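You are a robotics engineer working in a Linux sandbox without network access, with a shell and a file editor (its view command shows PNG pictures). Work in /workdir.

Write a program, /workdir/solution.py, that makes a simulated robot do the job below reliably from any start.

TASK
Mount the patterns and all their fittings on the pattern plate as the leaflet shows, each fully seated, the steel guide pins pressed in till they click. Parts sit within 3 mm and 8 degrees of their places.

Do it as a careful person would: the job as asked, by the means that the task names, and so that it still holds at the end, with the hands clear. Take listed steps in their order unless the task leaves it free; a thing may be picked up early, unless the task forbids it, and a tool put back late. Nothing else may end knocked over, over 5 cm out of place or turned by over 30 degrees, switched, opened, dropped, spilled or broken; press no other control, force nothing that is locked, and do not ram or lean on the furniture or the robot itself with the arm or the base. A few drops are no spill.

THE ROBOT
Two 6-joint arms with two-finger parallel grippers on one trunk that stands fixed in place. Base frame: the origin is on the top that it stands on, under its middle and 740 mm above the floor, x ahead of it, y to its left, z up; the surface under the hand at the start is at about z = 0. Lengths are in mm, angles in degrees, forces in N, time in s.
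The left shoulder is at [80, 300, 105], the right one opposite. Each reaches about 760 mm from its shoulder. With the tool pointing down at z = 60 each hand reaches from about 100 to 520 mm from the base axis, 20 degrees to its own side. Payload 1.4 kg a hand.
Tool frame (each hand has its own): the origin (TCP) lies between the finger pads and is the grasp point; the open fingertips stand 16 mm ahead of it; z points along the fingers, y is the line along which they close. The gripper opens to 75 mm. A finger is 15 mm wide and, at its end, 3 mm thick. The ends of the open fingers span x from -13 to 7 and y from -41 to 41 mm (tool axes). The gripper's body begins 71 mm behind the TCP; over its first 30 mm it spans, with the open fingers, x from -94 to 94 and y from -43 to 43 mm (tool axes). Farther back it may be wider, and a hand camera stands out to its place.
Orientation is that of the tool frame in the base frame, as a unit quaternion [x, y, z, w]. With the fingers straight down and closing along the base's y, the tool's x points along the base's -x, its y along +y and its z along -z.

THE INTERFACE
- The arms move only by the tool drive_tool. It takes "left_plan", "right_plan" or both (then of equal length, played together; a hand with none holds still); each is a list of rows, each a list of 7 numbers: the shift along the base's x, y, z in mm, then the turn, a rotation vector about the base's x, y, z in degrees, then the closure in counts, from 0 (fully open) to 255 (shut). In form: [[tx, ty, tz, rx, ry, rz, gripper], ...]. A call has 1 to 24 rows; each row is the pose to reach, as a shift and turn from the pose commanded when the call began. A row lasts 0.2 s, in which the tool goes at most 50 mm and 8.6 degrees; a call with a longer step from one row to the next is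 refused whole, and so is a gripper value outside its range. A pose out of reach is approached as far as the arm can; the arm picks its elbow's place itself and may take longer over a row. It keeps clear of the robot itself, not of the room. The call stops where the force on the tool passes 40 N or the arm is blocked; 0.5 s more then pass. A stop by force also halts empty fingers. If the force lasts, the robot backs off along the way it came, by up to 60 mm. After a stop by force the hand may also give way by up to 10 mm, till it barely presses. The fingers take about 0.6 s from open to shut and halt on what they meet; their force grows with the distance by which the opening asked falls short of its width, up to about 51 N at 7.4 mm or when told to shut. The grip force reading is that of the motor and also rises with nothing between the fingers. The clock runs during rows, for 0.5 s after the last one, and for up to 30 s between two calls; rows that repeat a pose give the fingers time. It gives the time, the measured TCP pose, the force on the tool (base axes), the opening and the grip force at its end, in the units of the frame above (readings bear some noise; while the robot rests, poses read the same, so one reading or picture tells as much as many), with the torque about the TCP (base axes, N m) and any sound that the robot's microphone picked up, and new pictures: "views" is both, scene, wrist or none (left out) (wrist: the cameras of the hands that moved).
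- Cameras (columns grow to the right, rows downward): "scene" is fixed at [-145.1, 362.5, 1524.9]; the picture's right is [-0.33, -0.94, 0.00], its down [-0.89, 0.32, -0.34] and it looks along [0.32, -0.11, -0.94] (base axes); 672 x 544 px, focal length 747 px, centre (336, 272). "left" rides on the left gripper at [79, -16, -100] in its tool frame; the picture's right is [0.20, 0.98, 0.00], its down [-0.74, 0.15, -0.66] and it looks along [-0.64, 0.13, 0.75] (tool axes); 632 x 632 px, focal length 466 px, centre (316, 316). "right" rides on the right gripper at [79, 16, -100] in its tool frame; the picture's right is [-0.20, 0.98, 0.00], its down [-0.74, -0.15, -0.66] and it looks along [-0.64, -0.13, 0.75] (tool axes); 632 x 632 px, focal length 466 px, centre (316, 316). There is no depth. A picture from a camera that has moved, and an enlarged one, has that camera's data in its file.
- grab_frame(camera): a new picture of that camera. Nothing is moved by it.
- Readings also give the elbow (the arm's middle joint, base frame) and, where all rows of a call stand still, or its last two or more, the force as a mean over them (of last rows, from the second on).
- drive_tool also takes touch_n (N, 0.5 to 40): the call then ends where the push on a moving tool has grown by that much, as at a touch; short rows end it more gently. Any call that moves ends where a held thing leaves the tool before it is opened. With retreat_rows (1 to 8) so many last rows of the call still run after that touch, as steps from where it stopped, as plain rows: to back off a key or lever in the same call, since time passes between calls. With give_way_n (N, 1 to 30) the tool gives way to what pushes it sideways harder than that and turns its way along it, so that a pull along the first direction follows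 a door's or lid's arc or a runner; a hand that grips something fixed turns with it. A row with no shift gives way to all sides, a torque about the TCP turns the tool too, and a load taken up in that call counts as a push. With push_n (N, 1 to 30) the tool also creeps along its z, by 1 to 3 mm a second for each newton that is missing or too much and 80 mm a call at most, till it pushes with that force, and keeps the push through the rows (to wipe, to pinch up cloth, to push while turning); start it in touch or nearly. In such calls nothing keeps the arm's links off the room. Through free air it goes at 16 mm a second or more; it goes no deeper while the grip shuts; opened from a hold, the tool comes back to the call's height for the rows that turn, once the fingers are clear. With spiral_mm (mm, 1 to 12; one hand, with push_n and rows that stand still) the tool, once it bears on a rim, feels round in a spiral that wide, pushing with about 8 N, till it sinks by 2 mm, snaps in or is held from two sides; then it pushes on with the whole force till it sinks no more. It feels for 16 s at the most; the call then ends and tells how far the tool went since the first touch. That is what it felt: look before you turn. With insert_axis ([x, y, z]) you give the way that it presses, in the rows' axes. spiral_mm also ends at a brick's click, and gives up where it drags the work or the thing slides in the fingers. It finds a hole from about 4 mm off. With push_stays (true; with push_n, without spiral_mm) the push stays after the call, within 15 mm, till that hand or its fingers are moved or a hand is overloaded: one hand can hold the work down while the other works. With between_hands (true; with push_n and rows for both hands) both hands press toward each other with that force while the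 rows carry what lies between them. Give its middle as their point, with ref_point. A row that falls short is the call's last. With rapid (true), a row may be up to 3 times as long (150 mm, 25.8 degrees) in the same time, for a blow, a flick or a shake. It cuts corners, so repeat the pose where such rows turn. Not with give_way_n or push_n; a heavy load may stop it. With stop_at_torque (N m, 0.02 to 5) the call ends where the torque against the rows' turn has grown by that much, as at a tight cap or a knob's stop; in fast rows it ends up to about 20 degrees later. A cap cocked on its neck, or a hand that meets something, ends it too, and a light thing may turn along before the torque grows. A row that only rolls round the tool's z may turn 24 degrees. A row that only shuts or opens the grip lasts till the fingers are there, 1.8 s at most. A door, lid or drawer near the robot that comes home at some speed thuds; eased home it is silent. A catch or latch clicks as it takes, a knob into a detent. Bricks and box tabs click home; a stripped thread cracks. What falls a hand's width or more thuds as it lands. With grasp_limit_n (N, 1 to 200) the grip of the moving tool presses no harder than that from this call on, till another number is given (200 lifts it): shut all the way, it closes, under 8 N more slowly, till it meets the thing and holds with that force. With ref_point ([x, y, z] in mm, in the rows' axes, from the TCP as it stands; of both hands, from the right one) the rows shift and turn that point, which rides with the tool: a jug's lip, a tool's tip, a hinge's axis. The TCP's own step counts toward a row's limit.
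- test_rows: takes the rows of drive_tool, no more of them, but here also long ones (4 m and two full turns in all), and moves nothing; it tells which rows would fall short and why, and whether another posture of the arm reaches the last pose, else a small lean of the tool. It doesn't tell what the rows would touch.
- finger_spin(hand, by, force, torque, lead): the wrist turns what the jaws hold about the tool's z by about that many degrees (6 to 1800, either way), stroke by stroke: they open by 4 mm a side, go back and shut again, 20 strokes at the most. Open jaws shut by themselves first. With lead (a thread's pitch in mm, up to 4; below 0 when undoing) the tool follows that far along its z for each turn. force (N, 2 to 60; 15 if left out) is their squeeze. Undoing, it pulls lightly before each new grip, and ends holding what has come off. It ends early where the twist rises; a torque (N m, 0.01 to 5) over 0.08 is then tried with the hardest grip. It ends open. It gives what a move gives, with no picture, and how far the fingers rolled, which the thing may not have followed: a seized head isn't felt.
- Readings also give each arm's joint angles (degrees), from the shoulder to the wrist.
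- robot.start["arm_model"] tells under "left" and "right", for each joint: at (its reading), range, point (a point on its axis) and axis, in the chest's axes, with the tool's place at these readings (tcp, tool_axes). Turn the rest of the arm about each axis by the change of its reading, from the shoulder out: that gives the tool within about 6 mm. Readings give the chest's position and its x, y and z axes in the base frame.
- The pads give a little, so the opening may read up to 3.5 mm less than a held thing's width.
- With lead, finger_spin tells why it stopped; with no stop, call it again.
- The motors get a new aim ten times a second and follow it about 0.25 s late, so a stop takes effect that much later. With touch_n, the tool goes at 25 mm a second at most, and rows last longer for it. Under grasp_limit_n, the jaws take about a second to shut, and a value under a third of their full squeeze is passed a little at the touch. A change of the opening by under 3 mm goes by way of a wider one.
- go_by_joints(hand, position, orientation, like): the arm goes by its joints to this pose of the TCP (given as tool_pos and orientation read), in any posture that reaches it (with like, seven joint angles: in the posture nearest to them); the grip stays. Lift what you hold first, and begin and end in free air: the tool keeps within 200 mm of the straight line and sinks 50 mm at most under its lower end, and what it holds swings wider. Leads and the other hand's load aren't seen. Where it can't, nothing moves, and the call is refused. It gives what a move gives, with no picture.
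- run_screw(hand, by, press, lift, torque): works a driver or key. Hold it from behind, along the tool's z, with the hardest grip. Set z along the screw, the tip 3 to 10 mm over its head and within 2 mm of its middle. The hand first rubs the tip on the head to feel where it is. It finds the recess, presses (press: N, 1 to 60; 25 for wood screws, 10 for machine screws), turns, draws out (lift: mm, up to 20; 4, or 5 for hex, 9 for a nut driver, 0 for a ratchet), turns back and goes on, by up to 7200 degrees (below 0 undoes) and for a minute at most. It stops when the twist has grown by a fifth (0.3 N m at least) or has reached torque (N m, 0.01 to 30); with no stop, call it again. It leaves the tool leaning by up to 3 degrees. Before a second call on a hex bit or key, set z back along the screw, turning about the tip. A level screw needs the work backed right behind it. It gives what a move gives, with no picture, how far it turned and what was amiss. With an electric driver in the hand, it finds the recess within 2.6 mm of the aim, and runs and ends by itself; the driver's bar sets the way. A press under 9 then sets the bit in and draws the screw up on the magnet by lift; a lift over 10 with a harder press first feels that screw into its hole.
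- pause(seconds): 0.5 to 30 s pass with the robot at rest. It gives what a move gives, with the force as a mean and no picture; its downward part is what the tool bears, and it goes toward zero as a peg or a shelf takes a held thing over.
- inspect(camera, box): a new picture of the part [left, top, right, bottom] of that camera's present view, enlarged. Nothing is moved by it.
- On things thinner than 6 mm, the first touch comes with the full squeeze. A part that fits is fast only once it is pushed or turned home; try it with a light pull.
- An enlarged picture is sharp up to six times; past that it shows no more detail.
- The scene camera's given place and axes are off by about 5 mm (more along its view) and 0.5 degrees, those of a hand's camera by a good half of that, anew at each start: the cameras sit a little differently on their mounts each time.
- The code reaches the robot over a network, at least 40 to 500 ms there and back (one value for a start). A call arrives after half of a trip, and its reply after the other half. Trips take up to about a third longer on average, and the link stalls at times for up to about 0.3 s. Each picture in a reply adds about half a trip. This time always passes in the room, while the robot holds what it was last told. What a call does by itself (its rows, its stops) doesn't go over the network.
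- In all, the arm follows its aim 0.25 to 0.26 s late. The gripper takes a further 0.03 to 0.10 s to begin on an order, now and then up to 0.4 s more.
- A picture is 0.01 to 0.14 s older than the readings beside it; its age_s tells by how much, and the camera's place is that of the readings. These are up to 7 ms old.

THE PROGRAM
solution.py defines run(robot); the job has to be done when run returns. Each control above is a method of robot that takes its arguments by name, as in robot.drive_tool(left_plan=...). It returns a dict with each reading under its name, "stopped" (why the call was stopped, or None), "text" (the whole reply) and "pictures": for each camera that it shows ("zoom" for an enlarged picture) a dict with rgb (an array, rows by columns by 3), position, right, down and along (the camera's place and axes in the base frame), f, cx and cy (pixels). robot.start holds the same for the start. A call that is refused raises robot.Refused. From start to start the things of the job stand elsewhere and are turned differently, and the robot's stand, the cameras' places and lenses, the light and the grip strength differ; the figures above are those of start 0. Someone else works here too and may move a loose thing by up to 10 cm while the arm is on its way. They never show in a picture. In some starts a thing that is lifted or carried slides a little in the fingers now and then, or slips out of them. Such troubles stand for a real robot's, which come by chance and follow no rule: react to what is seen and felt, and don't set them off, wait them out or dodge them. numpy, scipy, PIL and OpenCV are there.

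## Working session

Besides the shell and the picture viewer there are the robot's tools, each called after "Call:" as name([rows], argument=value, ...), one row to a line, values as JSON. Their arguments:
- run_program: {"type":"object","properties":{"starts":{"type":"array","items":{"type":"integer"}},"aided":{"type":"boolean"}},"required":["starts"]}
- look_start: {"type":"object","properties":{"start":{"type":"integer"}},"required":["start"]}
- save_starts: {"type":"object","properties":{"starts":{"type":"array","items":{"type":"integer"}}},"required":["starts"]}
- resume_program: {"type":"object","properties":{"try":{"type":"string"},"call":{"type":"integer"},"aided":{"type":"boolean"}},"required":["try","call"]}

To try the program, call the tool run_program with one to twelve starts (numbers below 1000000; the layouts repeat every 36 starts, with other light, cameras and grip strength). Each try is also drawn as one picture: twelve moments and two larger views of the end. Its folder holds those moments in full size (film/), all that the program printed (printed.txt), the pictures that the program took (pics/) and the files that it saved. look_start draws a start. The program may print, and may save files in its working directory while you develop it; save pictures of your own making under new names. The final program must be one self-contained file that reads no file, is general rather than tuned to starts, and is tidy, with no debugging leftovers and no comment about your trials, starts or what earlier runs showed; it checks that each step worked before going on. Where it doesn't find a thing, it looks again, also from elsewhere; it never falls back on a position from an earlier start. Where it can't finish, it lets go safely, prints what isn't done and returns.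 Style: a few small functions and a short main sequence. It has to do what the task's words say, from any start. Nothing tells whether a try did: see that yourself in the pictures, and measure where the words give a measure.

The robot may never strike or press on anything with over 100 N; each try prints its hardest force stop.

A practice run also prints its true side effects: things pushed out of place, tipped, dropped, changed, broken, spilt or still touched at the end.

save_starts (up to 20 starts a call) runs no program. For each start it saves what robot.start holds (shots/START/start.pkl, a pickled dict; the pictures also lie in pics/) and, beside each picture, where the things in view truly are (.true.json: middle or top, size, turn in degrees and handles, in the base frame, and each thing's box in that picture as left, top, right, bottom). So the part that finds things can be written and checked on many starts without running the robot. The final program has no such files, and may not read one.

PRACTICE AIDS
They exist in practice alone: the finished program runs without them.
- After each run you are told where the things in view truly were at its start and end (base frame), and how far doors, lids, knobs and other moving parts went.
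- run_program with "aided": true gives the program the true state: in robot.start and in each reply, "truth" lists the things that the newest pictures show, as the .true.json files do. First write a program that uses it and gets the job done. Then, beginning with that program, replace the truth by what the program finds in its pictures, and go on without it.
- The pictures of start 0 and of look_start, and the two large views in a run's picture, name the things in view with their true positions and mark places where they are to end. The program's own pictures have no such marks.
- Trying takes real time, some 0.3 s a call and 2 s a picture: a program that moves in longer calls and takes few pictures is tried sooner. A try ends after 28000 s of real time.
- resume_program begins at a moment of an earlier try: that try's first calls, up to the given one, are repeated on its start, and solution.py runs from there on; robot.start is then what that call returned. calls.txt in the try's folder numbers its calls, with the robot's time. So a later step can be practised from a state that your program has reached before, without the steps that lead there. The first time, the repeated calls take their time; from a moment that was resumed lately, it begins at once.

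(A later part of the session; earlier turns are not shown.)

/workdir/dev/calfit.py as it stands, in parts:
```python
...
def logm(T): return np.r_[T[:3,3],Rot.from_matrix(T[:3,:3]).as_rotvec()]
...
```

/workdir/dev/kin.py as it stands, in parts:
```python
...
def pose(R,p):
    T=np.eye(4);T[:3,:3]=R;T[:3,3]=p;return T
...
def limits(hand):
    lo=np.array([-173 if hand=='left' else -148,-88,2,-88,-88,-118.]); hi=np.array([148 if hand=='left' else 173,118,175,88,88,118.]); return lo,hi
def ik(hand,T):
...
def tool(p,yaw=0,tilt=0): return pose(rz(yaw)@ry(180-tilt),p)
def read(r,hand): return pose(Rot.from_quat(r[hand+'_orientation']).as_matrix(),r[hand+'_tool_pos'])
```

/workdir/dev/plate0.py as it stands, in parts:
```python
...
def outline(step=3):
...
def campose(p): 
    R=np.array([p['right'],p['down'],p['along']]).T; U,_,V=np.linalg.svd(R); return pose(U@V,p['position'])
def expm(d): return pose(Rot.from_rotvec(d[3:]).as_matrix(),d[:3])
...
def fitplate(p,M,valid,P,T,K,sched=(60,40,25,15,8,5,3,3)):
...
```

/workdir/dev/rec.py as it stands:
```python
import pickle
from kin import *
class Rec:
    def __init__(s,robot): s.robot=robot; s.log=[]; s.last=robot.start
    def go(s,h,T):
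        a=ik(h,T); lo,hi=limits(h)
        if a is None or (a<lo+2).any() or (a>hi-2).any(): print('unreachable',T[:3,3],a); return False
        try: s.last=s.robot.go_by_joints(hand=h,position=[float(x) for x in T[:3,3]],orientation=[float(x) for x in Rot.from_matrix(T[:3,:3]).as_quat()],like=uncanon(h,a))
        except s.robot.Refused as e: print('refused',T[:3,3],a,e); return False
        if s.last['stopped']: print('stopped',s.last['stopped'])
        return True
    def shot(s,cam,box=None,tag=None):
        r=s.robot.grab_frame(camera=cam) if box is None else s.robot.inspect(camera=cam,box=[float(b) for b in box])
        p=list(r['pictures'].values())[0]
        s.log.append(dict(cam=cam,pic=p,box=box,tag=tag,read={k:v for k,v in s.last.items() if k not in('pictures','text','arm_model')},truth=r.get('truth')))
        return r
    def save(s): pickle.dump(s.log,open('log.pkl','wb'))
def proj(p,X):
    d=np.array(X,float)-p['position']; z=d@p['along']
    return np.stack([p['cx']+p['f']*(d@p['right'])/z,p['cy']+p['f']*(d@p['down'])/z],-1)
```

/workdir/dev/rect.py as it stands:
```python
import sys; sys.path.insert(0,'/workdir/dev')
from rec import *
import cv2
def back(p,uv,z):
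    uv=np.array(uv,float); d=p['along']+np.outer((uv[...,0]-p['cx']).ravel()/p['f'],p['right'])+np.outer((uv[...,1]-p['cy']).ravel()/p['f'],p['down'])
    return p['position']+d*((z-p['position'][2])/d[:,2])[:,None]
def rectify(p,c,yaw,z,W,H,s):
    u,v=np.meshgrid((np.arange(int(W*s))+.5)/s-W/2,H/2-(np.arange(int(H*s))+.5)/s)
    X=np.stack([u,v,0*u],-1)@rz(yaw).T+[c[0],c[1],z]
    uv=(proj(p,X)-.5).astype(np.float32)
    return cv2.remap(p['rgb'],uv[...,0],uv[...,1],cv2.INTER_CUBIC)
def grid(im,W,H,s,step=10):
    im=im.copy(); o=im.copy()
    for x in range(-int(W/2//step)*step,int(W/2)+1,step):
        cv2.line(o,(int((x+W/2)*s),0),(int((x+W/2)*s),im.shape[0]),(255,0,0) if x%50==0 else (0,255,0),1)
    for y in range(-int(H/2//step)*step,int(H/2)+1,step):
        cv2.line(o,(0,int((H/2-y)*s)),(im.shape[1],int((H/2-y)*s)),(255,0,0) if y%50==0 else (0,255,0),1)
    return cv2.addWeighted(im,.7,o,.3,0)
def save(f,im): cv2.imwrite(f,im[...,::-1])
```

View /workdir/v/a.png

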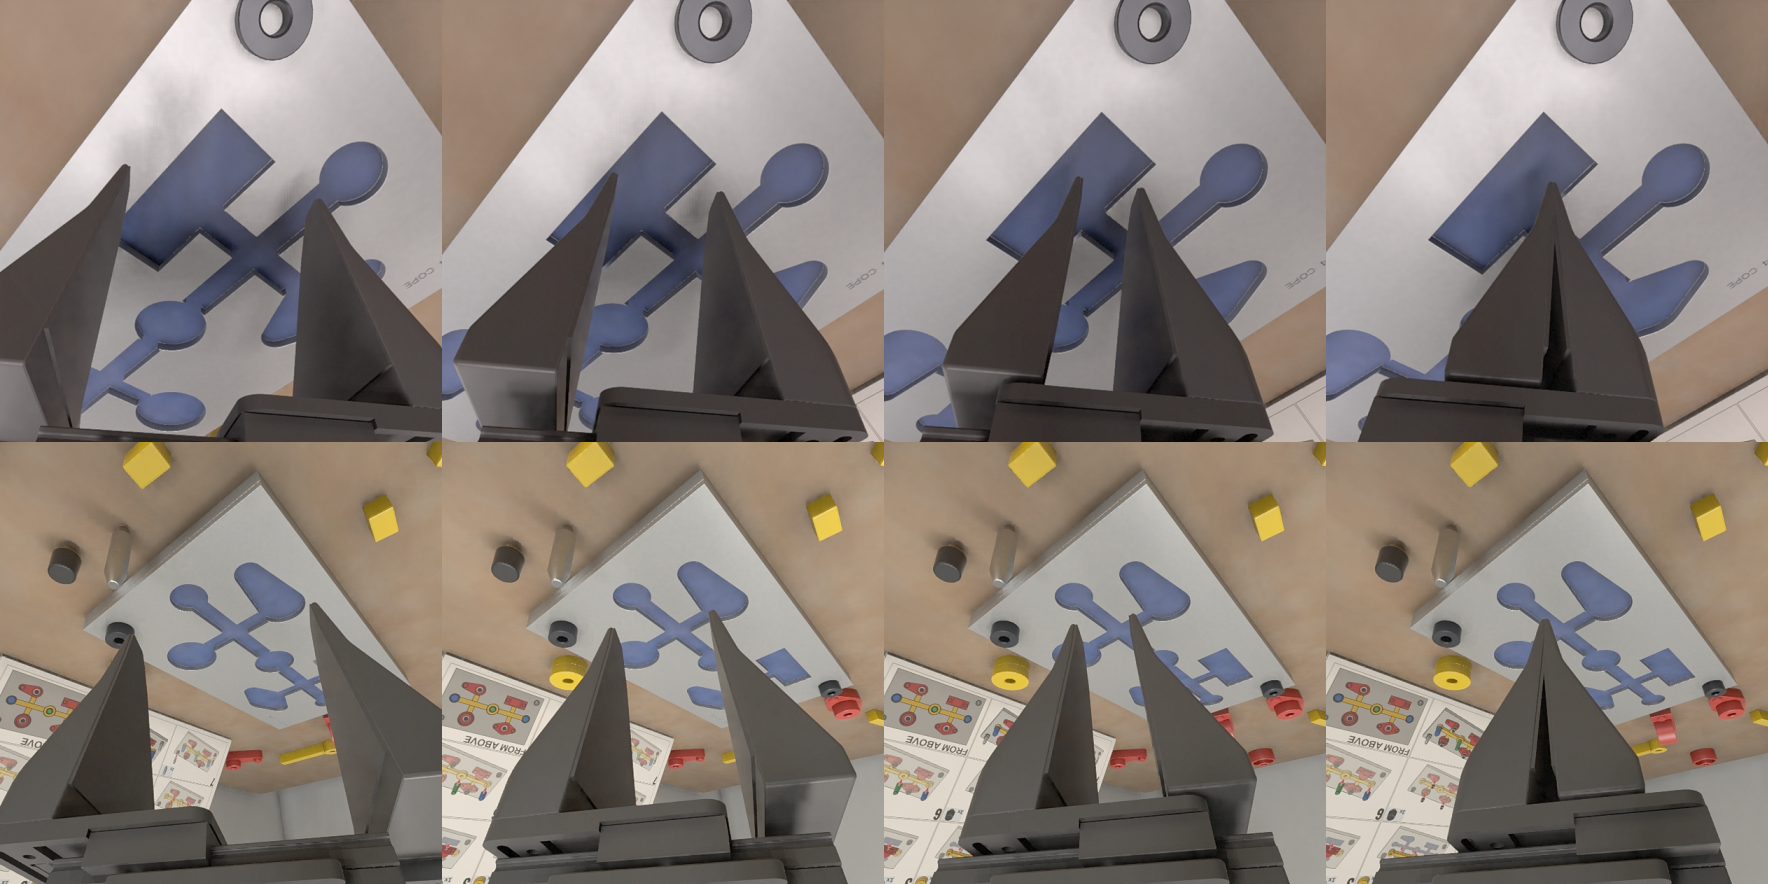

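```bash
cd /workdir; cat > solution.py <<'E'
import sys, time, pickle, os; sys.path.insert(0,'/workdir/dev')
from kin import *
from rec import *
np.set_printoptions(precision=2,suppress=True,linewidth=200)
def run(robot):
    R=Rec(robot); sc=robot.start['pictures']['scene']; h='right'
    rng=np.random.default_rng(0); lo,hi=limits(h)
    for name,axis in [('y',[0,1,0]),('-y',[0,-1,0]),('x',[1,0,0]),('-x',[-1,0,0])]:
        best=None
        for k in range(4000):
            p=np.array([rng.uniform(150,450),rng.uniform(-550,-150),rng.uniform(170,420)]); c=p.copy()
            v=sc['position']-p; v/=np.linalg.norm(v)
            R0=Rot.align_vectors([v],[axis])[0].as_matrix(); Rm=Rot.from_rotvec(v*rng.uniform(0,6.3)).as_matrix()@R0
            T=pose(Rm,p+Rm@[0,0,40]); a=ik(h,T)
            if a is None or abs(a[0])>80 or Rm[2,2]>0.1: continue
            m=min((a-lo).min(),(hi-a).min())
            if best is None or m>best[0]: best=(m,T,c,a)
        if best is None or best[0]<3: print('no',name); continue
        m,T,c,a=best; print(name,m,a)
        if R.go(h,T):
            for ctr,w in [(T[:3,:3]@[0,0,-100]+T[:3,3],130),(T[:3,:3]@[0,0,-35]+T[:3,3],56)]:
                u=proj(sc,ctr); R.shot('scene',[u[0]-w,u[1]-w*.81,u[0]+w,u[1]+w*.81],tag=name)
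    R.save()
E
```

```text
(no output)
```

Call:
run_program(starts=[7])

```text
start 7: the program crashed; ended at 3 s after 3 calls; force stops 0; side effects: none; picture: runs/008_start7/film.png
truly, at the start (base frame, mm): flange pattern middle [151.0, 487.0, 17.0], turned -134.0 degrees; bearing pattern middle [463.0, 582.0, 25.0], turned -108.0 degrees; lever pattern middle [609.0, 603.0, 16.0], turned 71.0 degrees; sprue base middle [503.0, 41.0, 13.0], turned 77.0 degrees; runner bar middle [125.0, 688.0, 12.0], turned 170.0 degrees; runner bar middle [504.0, 718.0, 12.0], turned -15.0 degrees; gate block middle [155.0, 239.0, 9.0], turned -137.0 degrees; gate block middle [191.0, 125.0, 9.0], turned 15.0 degrees; gate block middle [512.0, 356.0, 9.0], turned -6.0 degrees; gate block middle [180.0, 61.0, 9.0], turned 109.0 degrees; core print middle [193.0, 1.0, 16.0], turned -11.0 degrees; core print middle [586.0, -25.0, 16.0], turned 31.0 degrees; core print middle [217.0, -156.0, 16.0], turned -87.0 degrees; riser pin middle [261.0, 68.0, 31.0], turned -70.0 degrees; riser pin middle [387.0, 54.0, 31.0], turned -6.0 degrees; sprue pin middle [625.0, 47.0, 41.0], turned 32.0 degrees
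truly, at the end (base frame, mm): flange pattern middle [151.0, 487.0, 17.0], turned -134.0 degrees; bearing pattern middle [463.0, 582.0, 25.0], turned -108.0 degrees; lever pattern middle [609.0, 603.0, 16.0], turned 71.0 degrees; sprue base middle [503.0, 41.0, 13.0], turned 77.0 degrees; runner bar middle [125.0, 688.0, 12.0], turned 170.0 degrees; runner bar middle [504.0, 718.0, 12.0], turned -15.0 degrees; gate block middle [155.0, 239.0, 9.0], turned -137.0 degrees; gate block middle [191.0, 125.0, 9.0], turned 15.0 degrees; gate block middle [512.0, 356.0, 9.0], turned -6.0 degrees; gate block middle [180.0, 61.0, 9.0], turned 109.0 degrees; core print middle [193.0, 1.0, 16.0], turned -11.0 degrees; core print middle [586.0, -25.0, 16.0], turned 31.0 degrees; riser pin middle [261.0, 68.0, 31.0], turned -70.0 degrees; riser pin middle [387.0, 54.0, 31.0], turned -6.0 degrees; sprue pin middle [625.0, 47.0, 41.0], turned 32.0 degrees; guide pin middle [197.0, 262.0, 32.0], turned -60.0 degrees
y 8.711422397900648 [ 28.55 -67.16 161.86 -21.71  72.84 109.29]
refused [ 285.73 -344.12  308.67] [ 28.55 -67.16 161.86 -21.71  72.84 109.29] it found no way there; nothing moved
-y 48.4292257308883 [-49.98 -39.57 116.7   16.72  25.19 -60.73]
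Traceback (most recent call last):
  File "solution.py", line 22, in run
    u=proj(sc,ctr); R.shot('scene',[u[0]-w,u[1]-w*.81,u[0]+w,u[1]+w*.81],tag=name)
                    ~~~~~~^^^^^^^^^^^^^^^^^^^^^^^^^^^^^^^^^^^^^^^^^^^^^^^^^^^^^^^^
  File "/workdir/dev/rec.py", line 13, in shot
    r=s.robot.grab_frame(camera=cam) if box is None else s.robot.inspect(camera=cam,box=[float(b) for b in box])
                                                         ~~~~~~~~~~~~~~~^^^^^^^^^^^^^^^^^^^^^^^^^^^^^^^^^^^^^^^^
Refused: 628.3839020537575 is not a number from 0 to 544
```

```bash
cd /workdir; d=$(ls -d runs/* | tail -1); python3 - <<E
import sys; sys.path.insert(0,'dev')
from rect import *
L=pickle.load(open('$d/log.pkl','rb'))
ims=[]
for k,l in enumerate(L):
    T=read(l['read'],'right'); p=l['pic']; W,H,s=(320,320,2.2) if k%2==0 else (140,140,5.03)
    cz=-100 if k%2==0 else -40
    u,v=np.meshgrid((np.arange(704)+.5)/s-W/2,(np.arange(704)+.5)/s-H/2+cz)
    X=np.stack([u,0*u,v] if 'y' in l['tag'] else [0*u,u,v],-1)@T[:3,:3].T+T[:3,3]
    uv=(proj(p,X)-.5).astype(np.float32); im=cv2.remap(p['rgb'],uv[...,0],uv[...,1],cv2.INTER_CUBIC); im=(255*(im/255)**.6).astype(np.uint8)
    ims.append(grid(im,W,H,s,20 if k%2==0 else 10))
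save('v/a.png',np.vstack([np.hstack(ims[0:2]),np.hstack(ims[-2:])]))
save('v/b.png',np.vstack([np.hstack(ims[2:4]),np.hstack(ims[4:6])]))
print([l['tag'] for l in L])
E
```

```text
Traceback (most recent call last):
  File "<stdin>", line 3, in <module>
FileNotFoundError: [Errno 2] No such file or directory: 'runs/008_start7/log.pkl'
```

View /workdir/v/a.png

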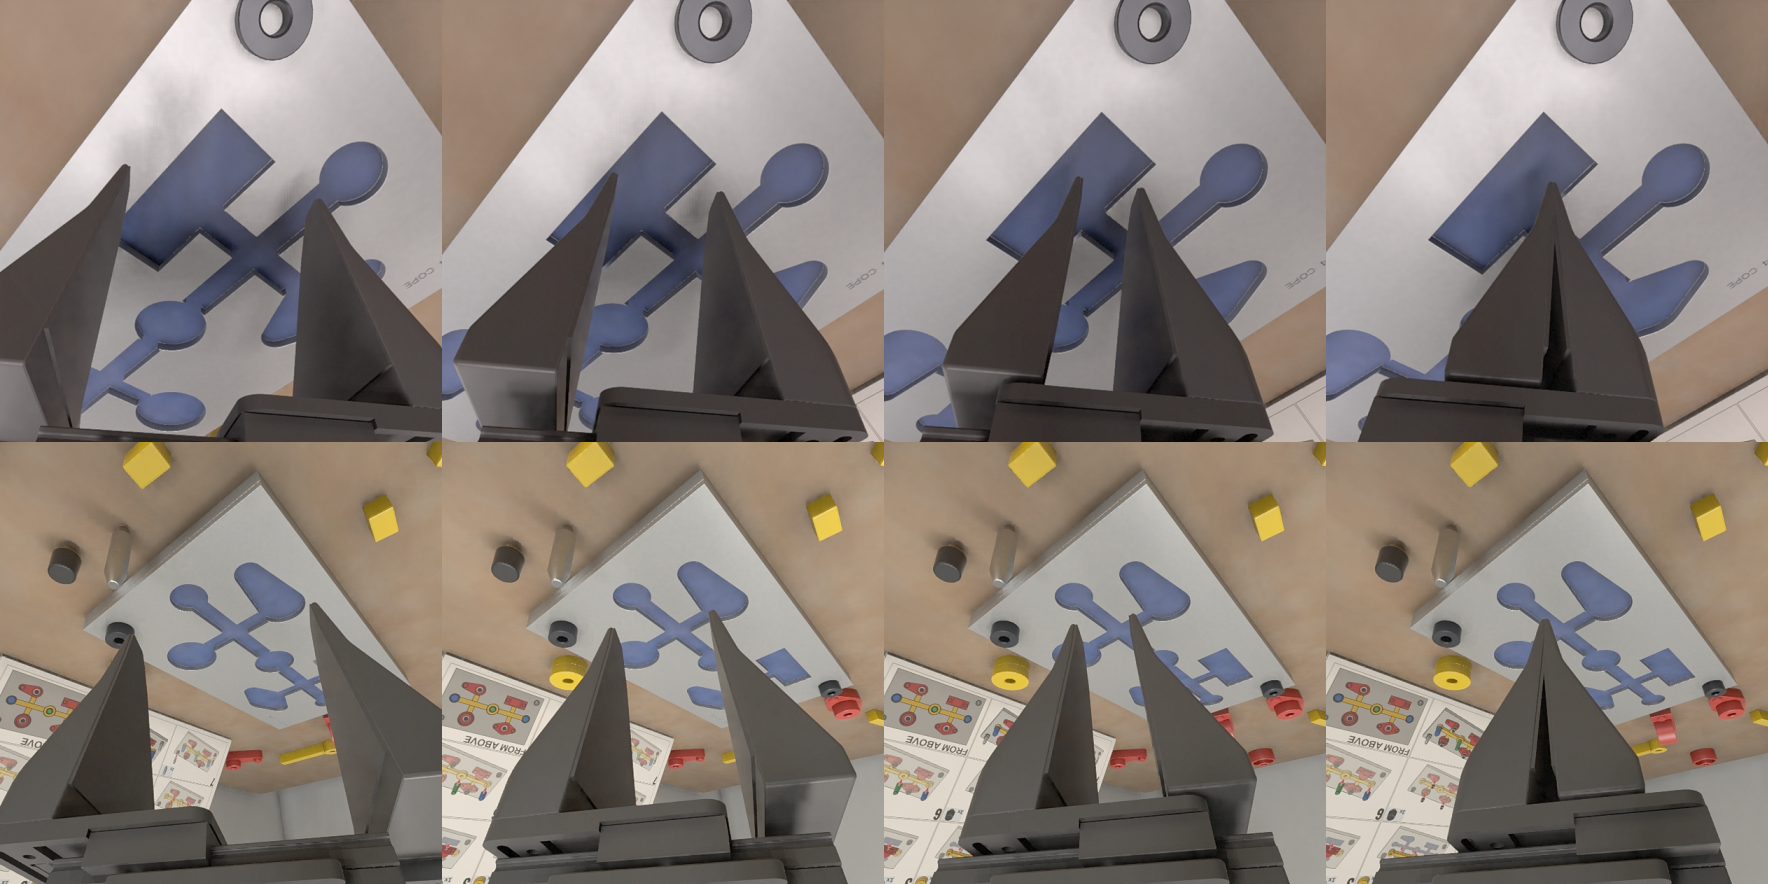

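```bash
cd /workdir; python3 - <<'E'
s=open('solution.py').read()
s=s.replace("h='right'\n","h='left'; R.go('right',tool([60,-560,150],-90))\n").replace("rng.uniform(150,450),rng.uniform(-550,-150),rng.uniform(170,420)","rng.uniform(200,420),rng.uniform(-100,400),rng.uniform(150,300)")
s=s.replace("            m=min(","            u=proj(sc,T[:3,:3]@[0,0,-100]+T[:3,3])\n            if not(135<u[0]<535 and 110<u[1]<430) or T[0,3]>450 or T[2,3]<130 or (T@[79,-16,-100,1])[2]<140 or a[1]<-35: continue\n            m=min(")
open('solution.py','w').write(s)
E
cat > dev/gview.py <<'E'
import sys; sys.path.insert(0,'dev')
from rect import *
L=pickle.load(open(sys.argv[1]+'/log.pkl','rb'))
ims=[]
for k,l in enumerate(L):
    T=read(l['read'],'left'); p=l['pic']; W,H,s=(320,320,2.2) if k%2==0 else (140,140,5.03)
    cz=-100 if k%2==0 else -40
    u,v=np.meshgrid((np.arange(704)+.5)/s-W/2,(np.arange(704)+.5)/s-H/2+cz)
    X=np.stack([u,0*u,v] if 'y' in l['tag'] else [0*u,u,v],-1)@T[:3,:3].T+T[:3,3]
    uv=(proj(p,X)-.5).astype(np.float32); im=cv2.remap(p['rgb'],uv[...,0],uv[...,1],cv2.INTER_CUBIC); im=(255*(im/255)**.6).astype(np.uint8)
    ims.append(grid(im,W,H,s,20 if k%2==0 else 10))
save('v/a.png',np.vstack([np.hstack(ims[0:2]),np.hstack(ims[-2:])]))
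print([l['tag'] for l in L])
E
```

```text
(no output)
```

Call:
run_program(starts=[7])

```text
start 7: the program ran to its end; ended at 11 s after 11 calls; force stops 0; side effects: none; picture: runs/009_start7/film.png
truly, at the start (base frame, mm): flange pattern middle [151.0, 487.0, 17.0], turned -134.0 degrees; bearing pattern middle [463.0, 582.0, 25.0], turned -108.0 degrees; lever pattern middle [609.0, 603.0, 16.0], turned 71.0 degrees; sprue base middle [503.0, 41.0, 13.0], turned 77.0 degrees; runner bar middle [125.0, 688.0, 12.0], turned 170.0 degrees; runner bar middle [504.0, 718.0, 12.0], turned -15.0 degrees; gate block middle [155.0, 239.0, 9.0], turned -137.0 degrees; gate block middle [191.0, 125.0, 9.0], turned 15.0 degrees; gate block middle [512.0, 356.0, 9.0], turned -6.0 degrees; gate block middle [180.0, 61.0, 9.0], turned 109.0 degrees; core print middle [193.0, 1.0, 16.0], turned -11.0 degrees; core print middle [586.0, -25.0, 16.0], turned 31.0 degrees; core print middle [217.0, -156.0, 16.0], turned -87.0 degrees; riser pin middle [261.0, 68.0, 31.0], turned -70.0 degrees; riser pin middle [387.0, 54.0, 31.0], turned -6.0 degrees; sprue pin middle [625.0, 47.0, 41.0], turned 32.0 degrees
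truly, at the end (base frame, mm): flange pattern middle [151.0, 487.0, 17.0], turned -134.0 degrees; bearing pattern middle [463.0, 582.0, 25.0], turned -108.0 degrees; lever pattern middle [609.0, 603.0, 16.0], turned 71.0 degrees; sprue base middle [503.0, 41.0, 13.0], turned 77.0 degrees; runner bar middle [125.0, 688.0, 12.0], turned 170.0 degrees; runner bar middle [504.0, 718.0, 12.0], turned -15.0 degrees; gate block middle [155.0, 239.0, 9.0], turned -137.0 degrees; gate block middle [191.0, 125.0, 9.0], turned 15.0 degrees; gate block middle [512.0, 356.0, 9.0], turned -6.0 degrees; gate block middle [180.0, 61.0, 9.0], turned 109.0 degrees; core print middle [193.0, 1.0, 16.0], turned -11.0 degrees; core print middle [586.0, -25.0, 16.0], turned 31.0 degrees; core print middle [217.0, -156.0, 16.0], turned -87.0 degrees; riser pin middle [261.0, 68.0, 31.0], turned -70.0 degrees; riser pin middle [387.0, 54.0, 31.0], turned -6.0 degrees; sprue pin middle [625.0, 47.0, 41.0], turned 32.0 degrees
y 7.7985055957652065 [ 67.54  -8.63 156.75  75.9   80.2  -86.87]
refused [263.43 343.59 148.89] [ 67.54  -8.63 156.75  75.9   80.2  -86.87] it found no way there; nothing moved
-y 73.99886621119703 [-43.24   7.75 100.27 -11.14   8.18 -44.  ]
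x 37.78856333522065 [ -7.57  22.43  97.42  48.68  50.21 -77.16]
-x 73.83297435435563 [-59.41   2.42 101.17  -1.09  -3.66  41.6 ]
```

```bash
cd /workdir; python3 dev/gview.py $(ls -d runs/* | tail -1)
```

```text
['-y', '-y', 'x', 'x', '-x', '-x']
```

View /workdir/v/a.png

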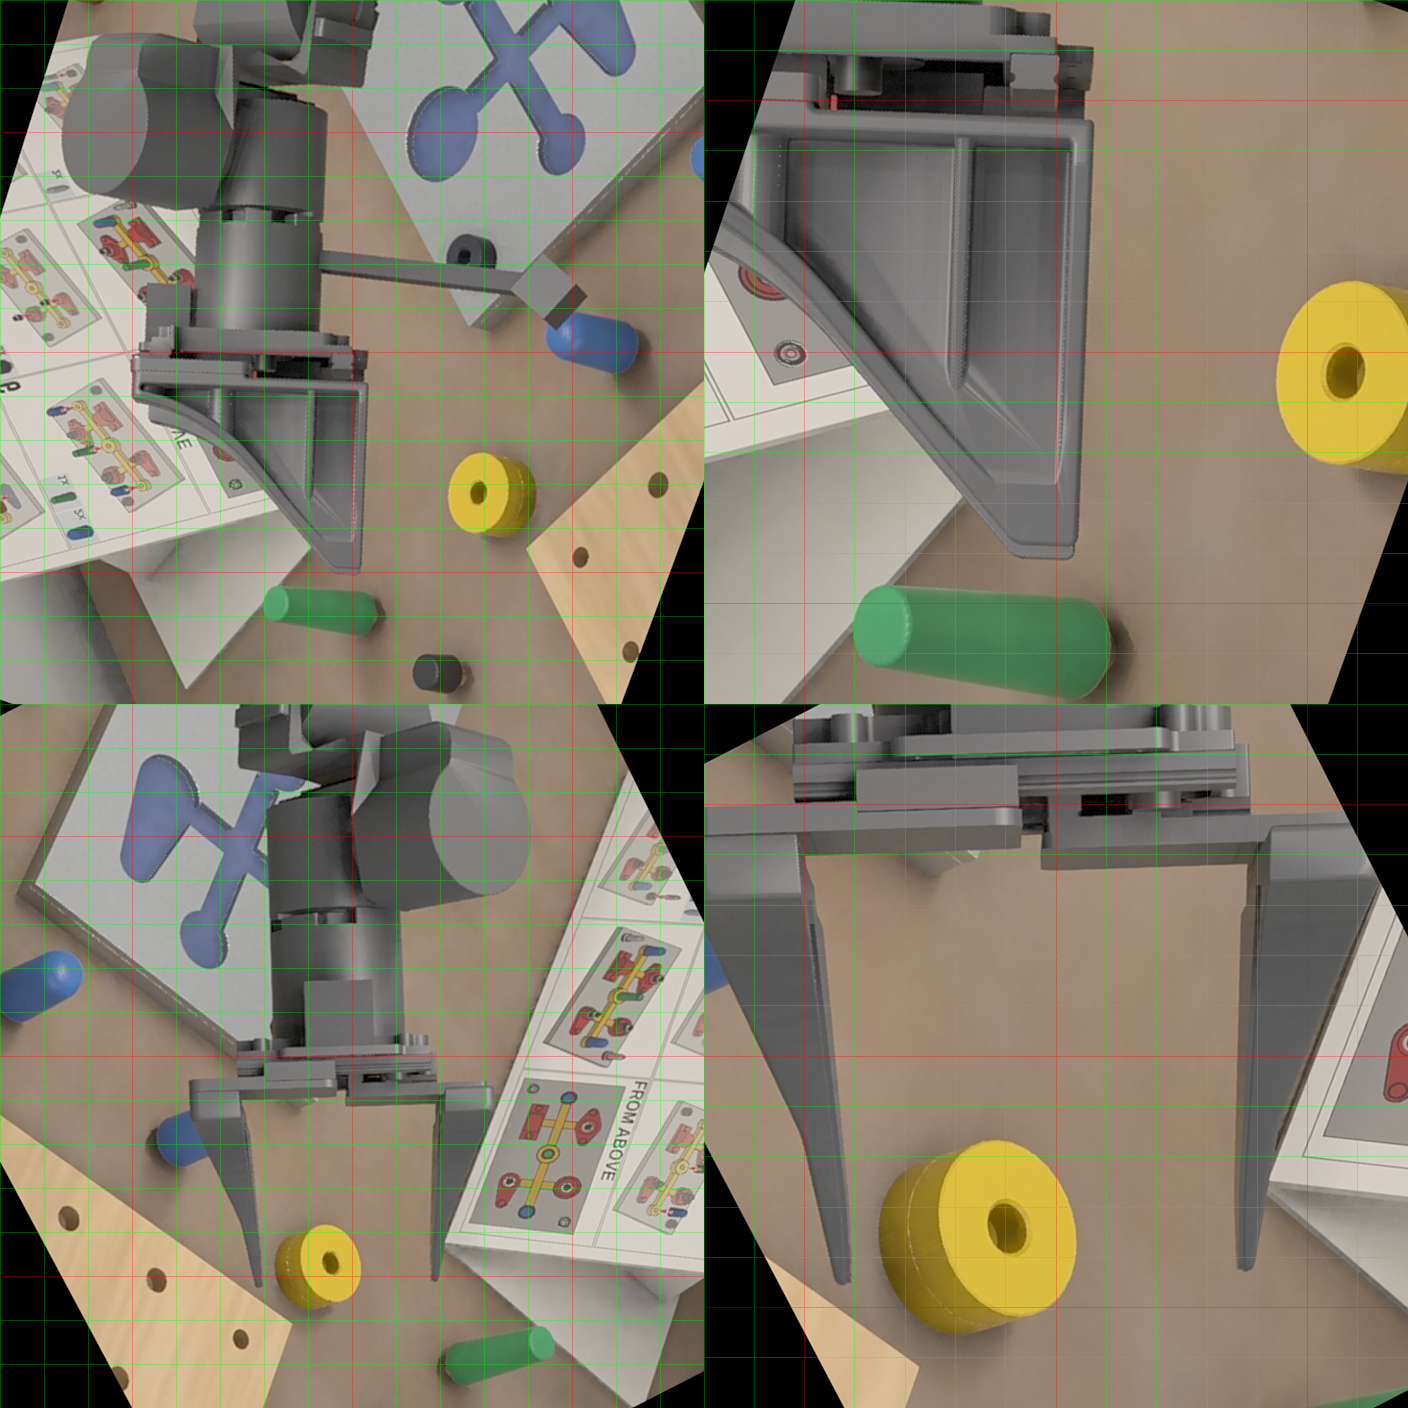

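```bash
cd /workdir; cat > dev/cal2.py <<'E'
import sys; sys.path.insert(0,'/workdir/dev')
from plate0 import *
from calfit import logm
from scipy.optimize import least_squares
D2R=np.array([1,1,1]+[np.pi/180]*3)
def truetool(h,a,c):
    B=pose(np.eye(3),[60,300*SIDE[h],0]); return B@expm(c[:6]*D2R)@np.linalg.inv(B)@fk(h,a+np.r_[0,c[6:11]])
def mount(h): return pose(Rot.from_rotvec([-34.35,-27.97,74.70] if h=='left' else [-29.48,-36.29,96.80],degrees=True).as_matrix(),[78.7,-16.3*SIDE[h],-99.7])
def truecam(h,a,c): return truetool(h,a,c)@mount(h)@expm(c[11:17]*D2R)
if __name__=='__main__':
  P,T,K=outline(); obs=[]
  W=pose(rz(-90),[359,125,20])
  for h,f in [('left','runs/006_start0'),('right','runs/007_start0')]:
    cal=[l for l in pickle.load(open(f+'/log.pkl','rb')) if l['tag']=='cal']
    mx=np.percentile([l['pic']['rgb'].max(-1) for l in cal],85,axis=0)
    valid=cv2.erode((mx>85).astype(np.uint8),np.ones((9,9))); valid[450:]=0
    for l in cal:
        p=l['pic']; C=campose(p); M,res,ok,uv,H,n=fitplate(p,np.linalg.inv(C)@W,valid,P,T,K); good=ok&(abs(res)<1)
        if good.sum()>.8*ok.sum(): obs.append((h,ik(h,read(l['read'],h)),M,np.linalg.inv(read(l['read'],h))@C))
    print(h,len(obs),logm(obs[-1][3]), np.std([logm(o[3]) for o in obs if o[0]==h],0)/D2R)
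  sig=np.r_[np.tile([2,2,2,1,1,1,2,2,3,3,3,2,2,4,.4,.4,.4],2),20,20,1,2]
  def errs(x):
    W=pose(rz(-90+x[37]),np.array([359,125,20])+x[34:37])
    return np.array([logm(np.linalg.inv(truecam(h,a,x[:17] if h=='left' else x[17:34]))@W@np.linalg.inv(M)) for h,a,M,_ in obs])
  r=least_squares(lambda x:np.r_[(errs(x)*[1,1,1,250,250,250]).ravel()/.4,x/sig],np.zeros(38),x_scale=sig,loss='soft_l1',f_scale=2)
  print(r.x[:17],r.x[17:34],r.x[34:],sep='\n'); E=errs(r.x)/D2R
  print(np.sqrt(np.diag(np.linalg.inv(r.jac.T@r.jac))))
  for h in SIDE: print(h,E[[o[0]==h for o in obs]].std(0))
  pickle.dump(r.x,open('v/cal_start0.pkl','wb'))
E
python3 dev/cal2.py
cat > solution.py <<'E'
import sys, time, pickle, os; sys.path.insert(0,'/workdir/dev')
from cal2 import *
def run(robot):
    R=Rec(robot); x=pickle.load(open('/workdir/v/cal_start0.pkl','rb')); cal={'left':x[:17],'right':x[17:34]}
    R.go('right',tool([60,-560,150],-90))
    items={'left':[('flange',[271,380,17],60),('wheel',[398,654,16],40),('bearing',[381,383,25],60),('lever',[616,411,16],58),('runner',[224,547,12],80),('runner',[496,494,12],80),('base',[509,19,13],35),('bush',[276,282,27],25)],
      'right':[('gate',[289,-127,9],24),('core',[398,-123,16],26),('core',[366,-368,16],26),('riser',[568,-170,31],42),('riser',[543,-409,31],42),('sprue',[71,-59,41],52),('guide',[346,-106,32],45),('guide',[575,-355,32],45),('rack',[400,-275,10],130),('base',[509,19,13],35)]}
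    rng=np.random.default_rng(2)
    for h in items:
        lo,hi=limits(h)
        if h=='right': R.go('left',tool([60,560,150],90))
        for name,c,rad in items[h]:
            c=np.array(c,float)
            for elev in ([65,45,35] if h=='left' or name in('rack','base') else [55,30,22]):
              for k in range(4000):
                az=rng.uniform(0,360); e=np.radians(elev+rng.uniform(-4,4)+k/200); d=np.array([np.cos(e)*np.cos(np.radians(az)),np.cos(e)*np.sin(np.radians(az)),np.sin(e)])
                cp=c+d*rng.uniform(max(200,rad*2.6),max(300,rad*3)+k/30); T=tool([0,0,0],az+180+rng.uniform(-25,25),rng.uniform(-35,40)); T[:3,3]=cp-T[:3,:3]@mount(h)[:3,3]
                a=ik(h,T)
                if a is None or (a<lo+4).any() or (a>hi-4).any() or T[2,3]<(125 if h=='right' else 100) or cp[2]<130 or T[0,3]>490 or cp[0]>490 or a[1]<-30 or np.hypot(*T[:2,3])<200 or np.hypot(*cp[:2])<160: continue
                C=truecam(h,a,cal[h]); q=np.linalg.inv(C)@np.r_[c,1]; u=316+466*q[:2]/q[2]; w=466*rad/q[2]
                if u[0]-w<10 or u[0]+w>620 or u[1]-w<10 or u[1]+w>(270 if w>100 or abs(u[0]-316)>30 else 420): continue
                if R.go(h,T):
                    C=truecam(h,ik(h,read(R.last,h)),cal[h]); q=np.linalg.inv(C)@np.r_[c,1]; u=316+466*q[:2]/q[2]
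                    R.shot(h,np.clip([u[0]-w,u[1]-w,u[0]+w,u[1]+w],0,632),tag=(name,c)); break
    R.save()
E
```

```text
left 38 [ 78.08 -16.83 -98.94  -0.6   -0.49   1.3 ] [0.65 0.52 0.26 0.1  0.1  0.13]
right 62 [ 78.2   16.06 -99.29  -0.52  -0.64   1.69] [0.28 0.44 0.48 0.11 0.12 0.13]
[-0.82  2.15  0.15  0.6  -0.7  -0.8  -0.11  0.91 -3.83  2.08 -1.11 -0.86 -1.73  4.79  0.2   0.05  0.12]
[ 0.86 -1.96 -0.71 -0.1  -0.48 -1.04  0.2  -0.07  1.38  1.35  2.41 -0.09 -0.96 -1.38  0.06  0.01  0.06]
[ -3.47 -13.79   0.14  -1.47]
[2.   1.71 1.03 0.06 0.07 0.27 0.08 0.17 0.15 0.05 0.37 0.79 0.3  0.28 0.02 0.24 0.28 2.01 1.71 1.23 0.13 0.12 0.27 0.17 0.26 0.22 0.1  0.38 0.81 0.45 0.51 0.04 0.24 0.28 1.58 2.19 0.85 0.27]
left [0.42 0.53 0.4  0.14 0.13 0.16]
right [0.61 0.62 0.44 0.13 0.12 0.15]
```

Call:
run_program(starts=[0])

```text
start 0: the program ran to its end; ended at 78 s after 84 calls; force stops 0; side effects: none; picture: runs/010_start0/film.png
truly, at the start (base frame, mm): flange pattern middle [271.0, 380.0, 17.0], turned 100.0 degrees; wheel pattern middle [398.0, 654.0, 16.0], turned 43.0 degrees; bearing pattern middle [381.0, 383.0, 25.0], turned 74.0 degrees; lever pattern middle [616.0, 411.0, 16.0], turned 152.0 degrees; sprue base middle [509.0, 19.0, 13.0], turned 135.0 degrees; runner bar middle [224.0, 547.0, 12.0], turned 110.0 degrees; runner bar middle [496.0, 494.0, 12.0], turned -180.0 degrees; gate block middle [289.0, -127.0, 9.0], turned -97.0 degrees; gate block middle [131.0, 3.0, 9.0], turned -137.0 degrees; gate block middle [601.0, -269.0, 9.0], turned -162.0 degrees; gate block middle [187.0, 21.0, 9.0], turned 173.0 degrees; core print middle [366.0, -368.0, 16.0], turned -62.0 degrees; core print middle [129.0, -93.0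, 16.0], turned -13.0 degrees; core print middle [398.0, -123.0, 16.0], turned -45.0 degrees; riser pin middle [568.0, -170.0, 31.0], turned -110.0 degrees; riser pin middle [543.0, -409.0, 31.0], turned -20.0 degrees
truly, at the end (base frame, mm): flange pattern middle [271.0, 380.0, 17.0], turned 100.0 degrees; wheel pattern middle [398.0, 654.0, 16.0], turned 43.0 degrees; bearing pattern middle [381.0, 383.0, 25.0], turned 74.0 degrees; lever pattern middle [616.0, 411.0, 16.0], turned 152.0 degrees; sprue base middle [509.0, 19.0, 13.0], turned 135.0 degrees; runner bar middle [224.0, 547.0, 12.0], turned 110.0 degrees; runner bar middle [496.0, 494.0, 12.0], turned -180.0 degrees; gate block middle [289.0, -127.0, 9.0], turned -97.0 degrees; gate block middle [131.0, 3.0, 9.0], turned -137.0 degrees; gate block middle [601.0, -269.0, 9.0], turned -162.0 degrees; gate block middle [187.0, 21.0, 9.0], turned 173.0 degrees; core print middle [366.0, -368.0, 16.0], turned -62.0 degrees; core print middle [129.0, -93.0, 16.0], turned -13.0 degrees; riser pin middle [568.0, -170.0, 31.0], turned -110.0 degrees; riser pin middle [543.0, -409.0, 31.0], turned -20.0 degrees; sprue pin middle [71.0, -59.0, 41.0], turned -89.0 degrees
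```

```bash
cd /workdir; d=$(ls -d runs/* | tail -1); python3 - <<E
import sys; sys.path.insert(0,'dev')
from rect import *
L=pickle.load(open('$d/log.pkl','rb'))
print([(i,l['tag'][0]) for i,l in enumerate(L)])
for h,f in [('left','a'),('right','b')]:
    ims=[cv2.resize((255*(l['pic']['rgb']/255)**.7).astype(np.uint8),(316,316),interpolation=cv2.INTER_AREA) for l in L if l['cam']==h]
    ims+=[ims[0]*0]*(-len(ims)%6)
    save(f'v/{f}.png',np.vstack([np.hstack(ims[i:i+6]) for i in range(0,len(ims),6)]))
E
```

```text
[(0, 'flange'), (1, 'flange'), (2, 'flange'), (3, 'wheel'), (4, 'wheel'), (5, 'wheel'), (6, 'bearing'), (7, 'bearing'), (8, 'bearing'), (9, 'lever'), (10, 'runner'), (11, 'runner'), (12, 'runner'), (13, 'base'), (14, 'base'), (15, 'bush'), (16, 'bush'), (17, 'bush'), (18, 'gate'), (19, 'gate'), (20, 'gate'), (21, 'core'), (22, 'core'), (23, 'core'), (24, 'core'), (25, 'core'), (26, 'core'), (27, 'riser'), (28, 'riser'), (29, 'riser'), (30, 'riser'), (31, 'riser'), (32, 'sprue'), (33, 'sprue'), (34, 'guide'), (35, 'guide'), (36, 'guide'), (37, 'guide'), (38, 'guide'), (39, 'base'), (40, 'base')]
```

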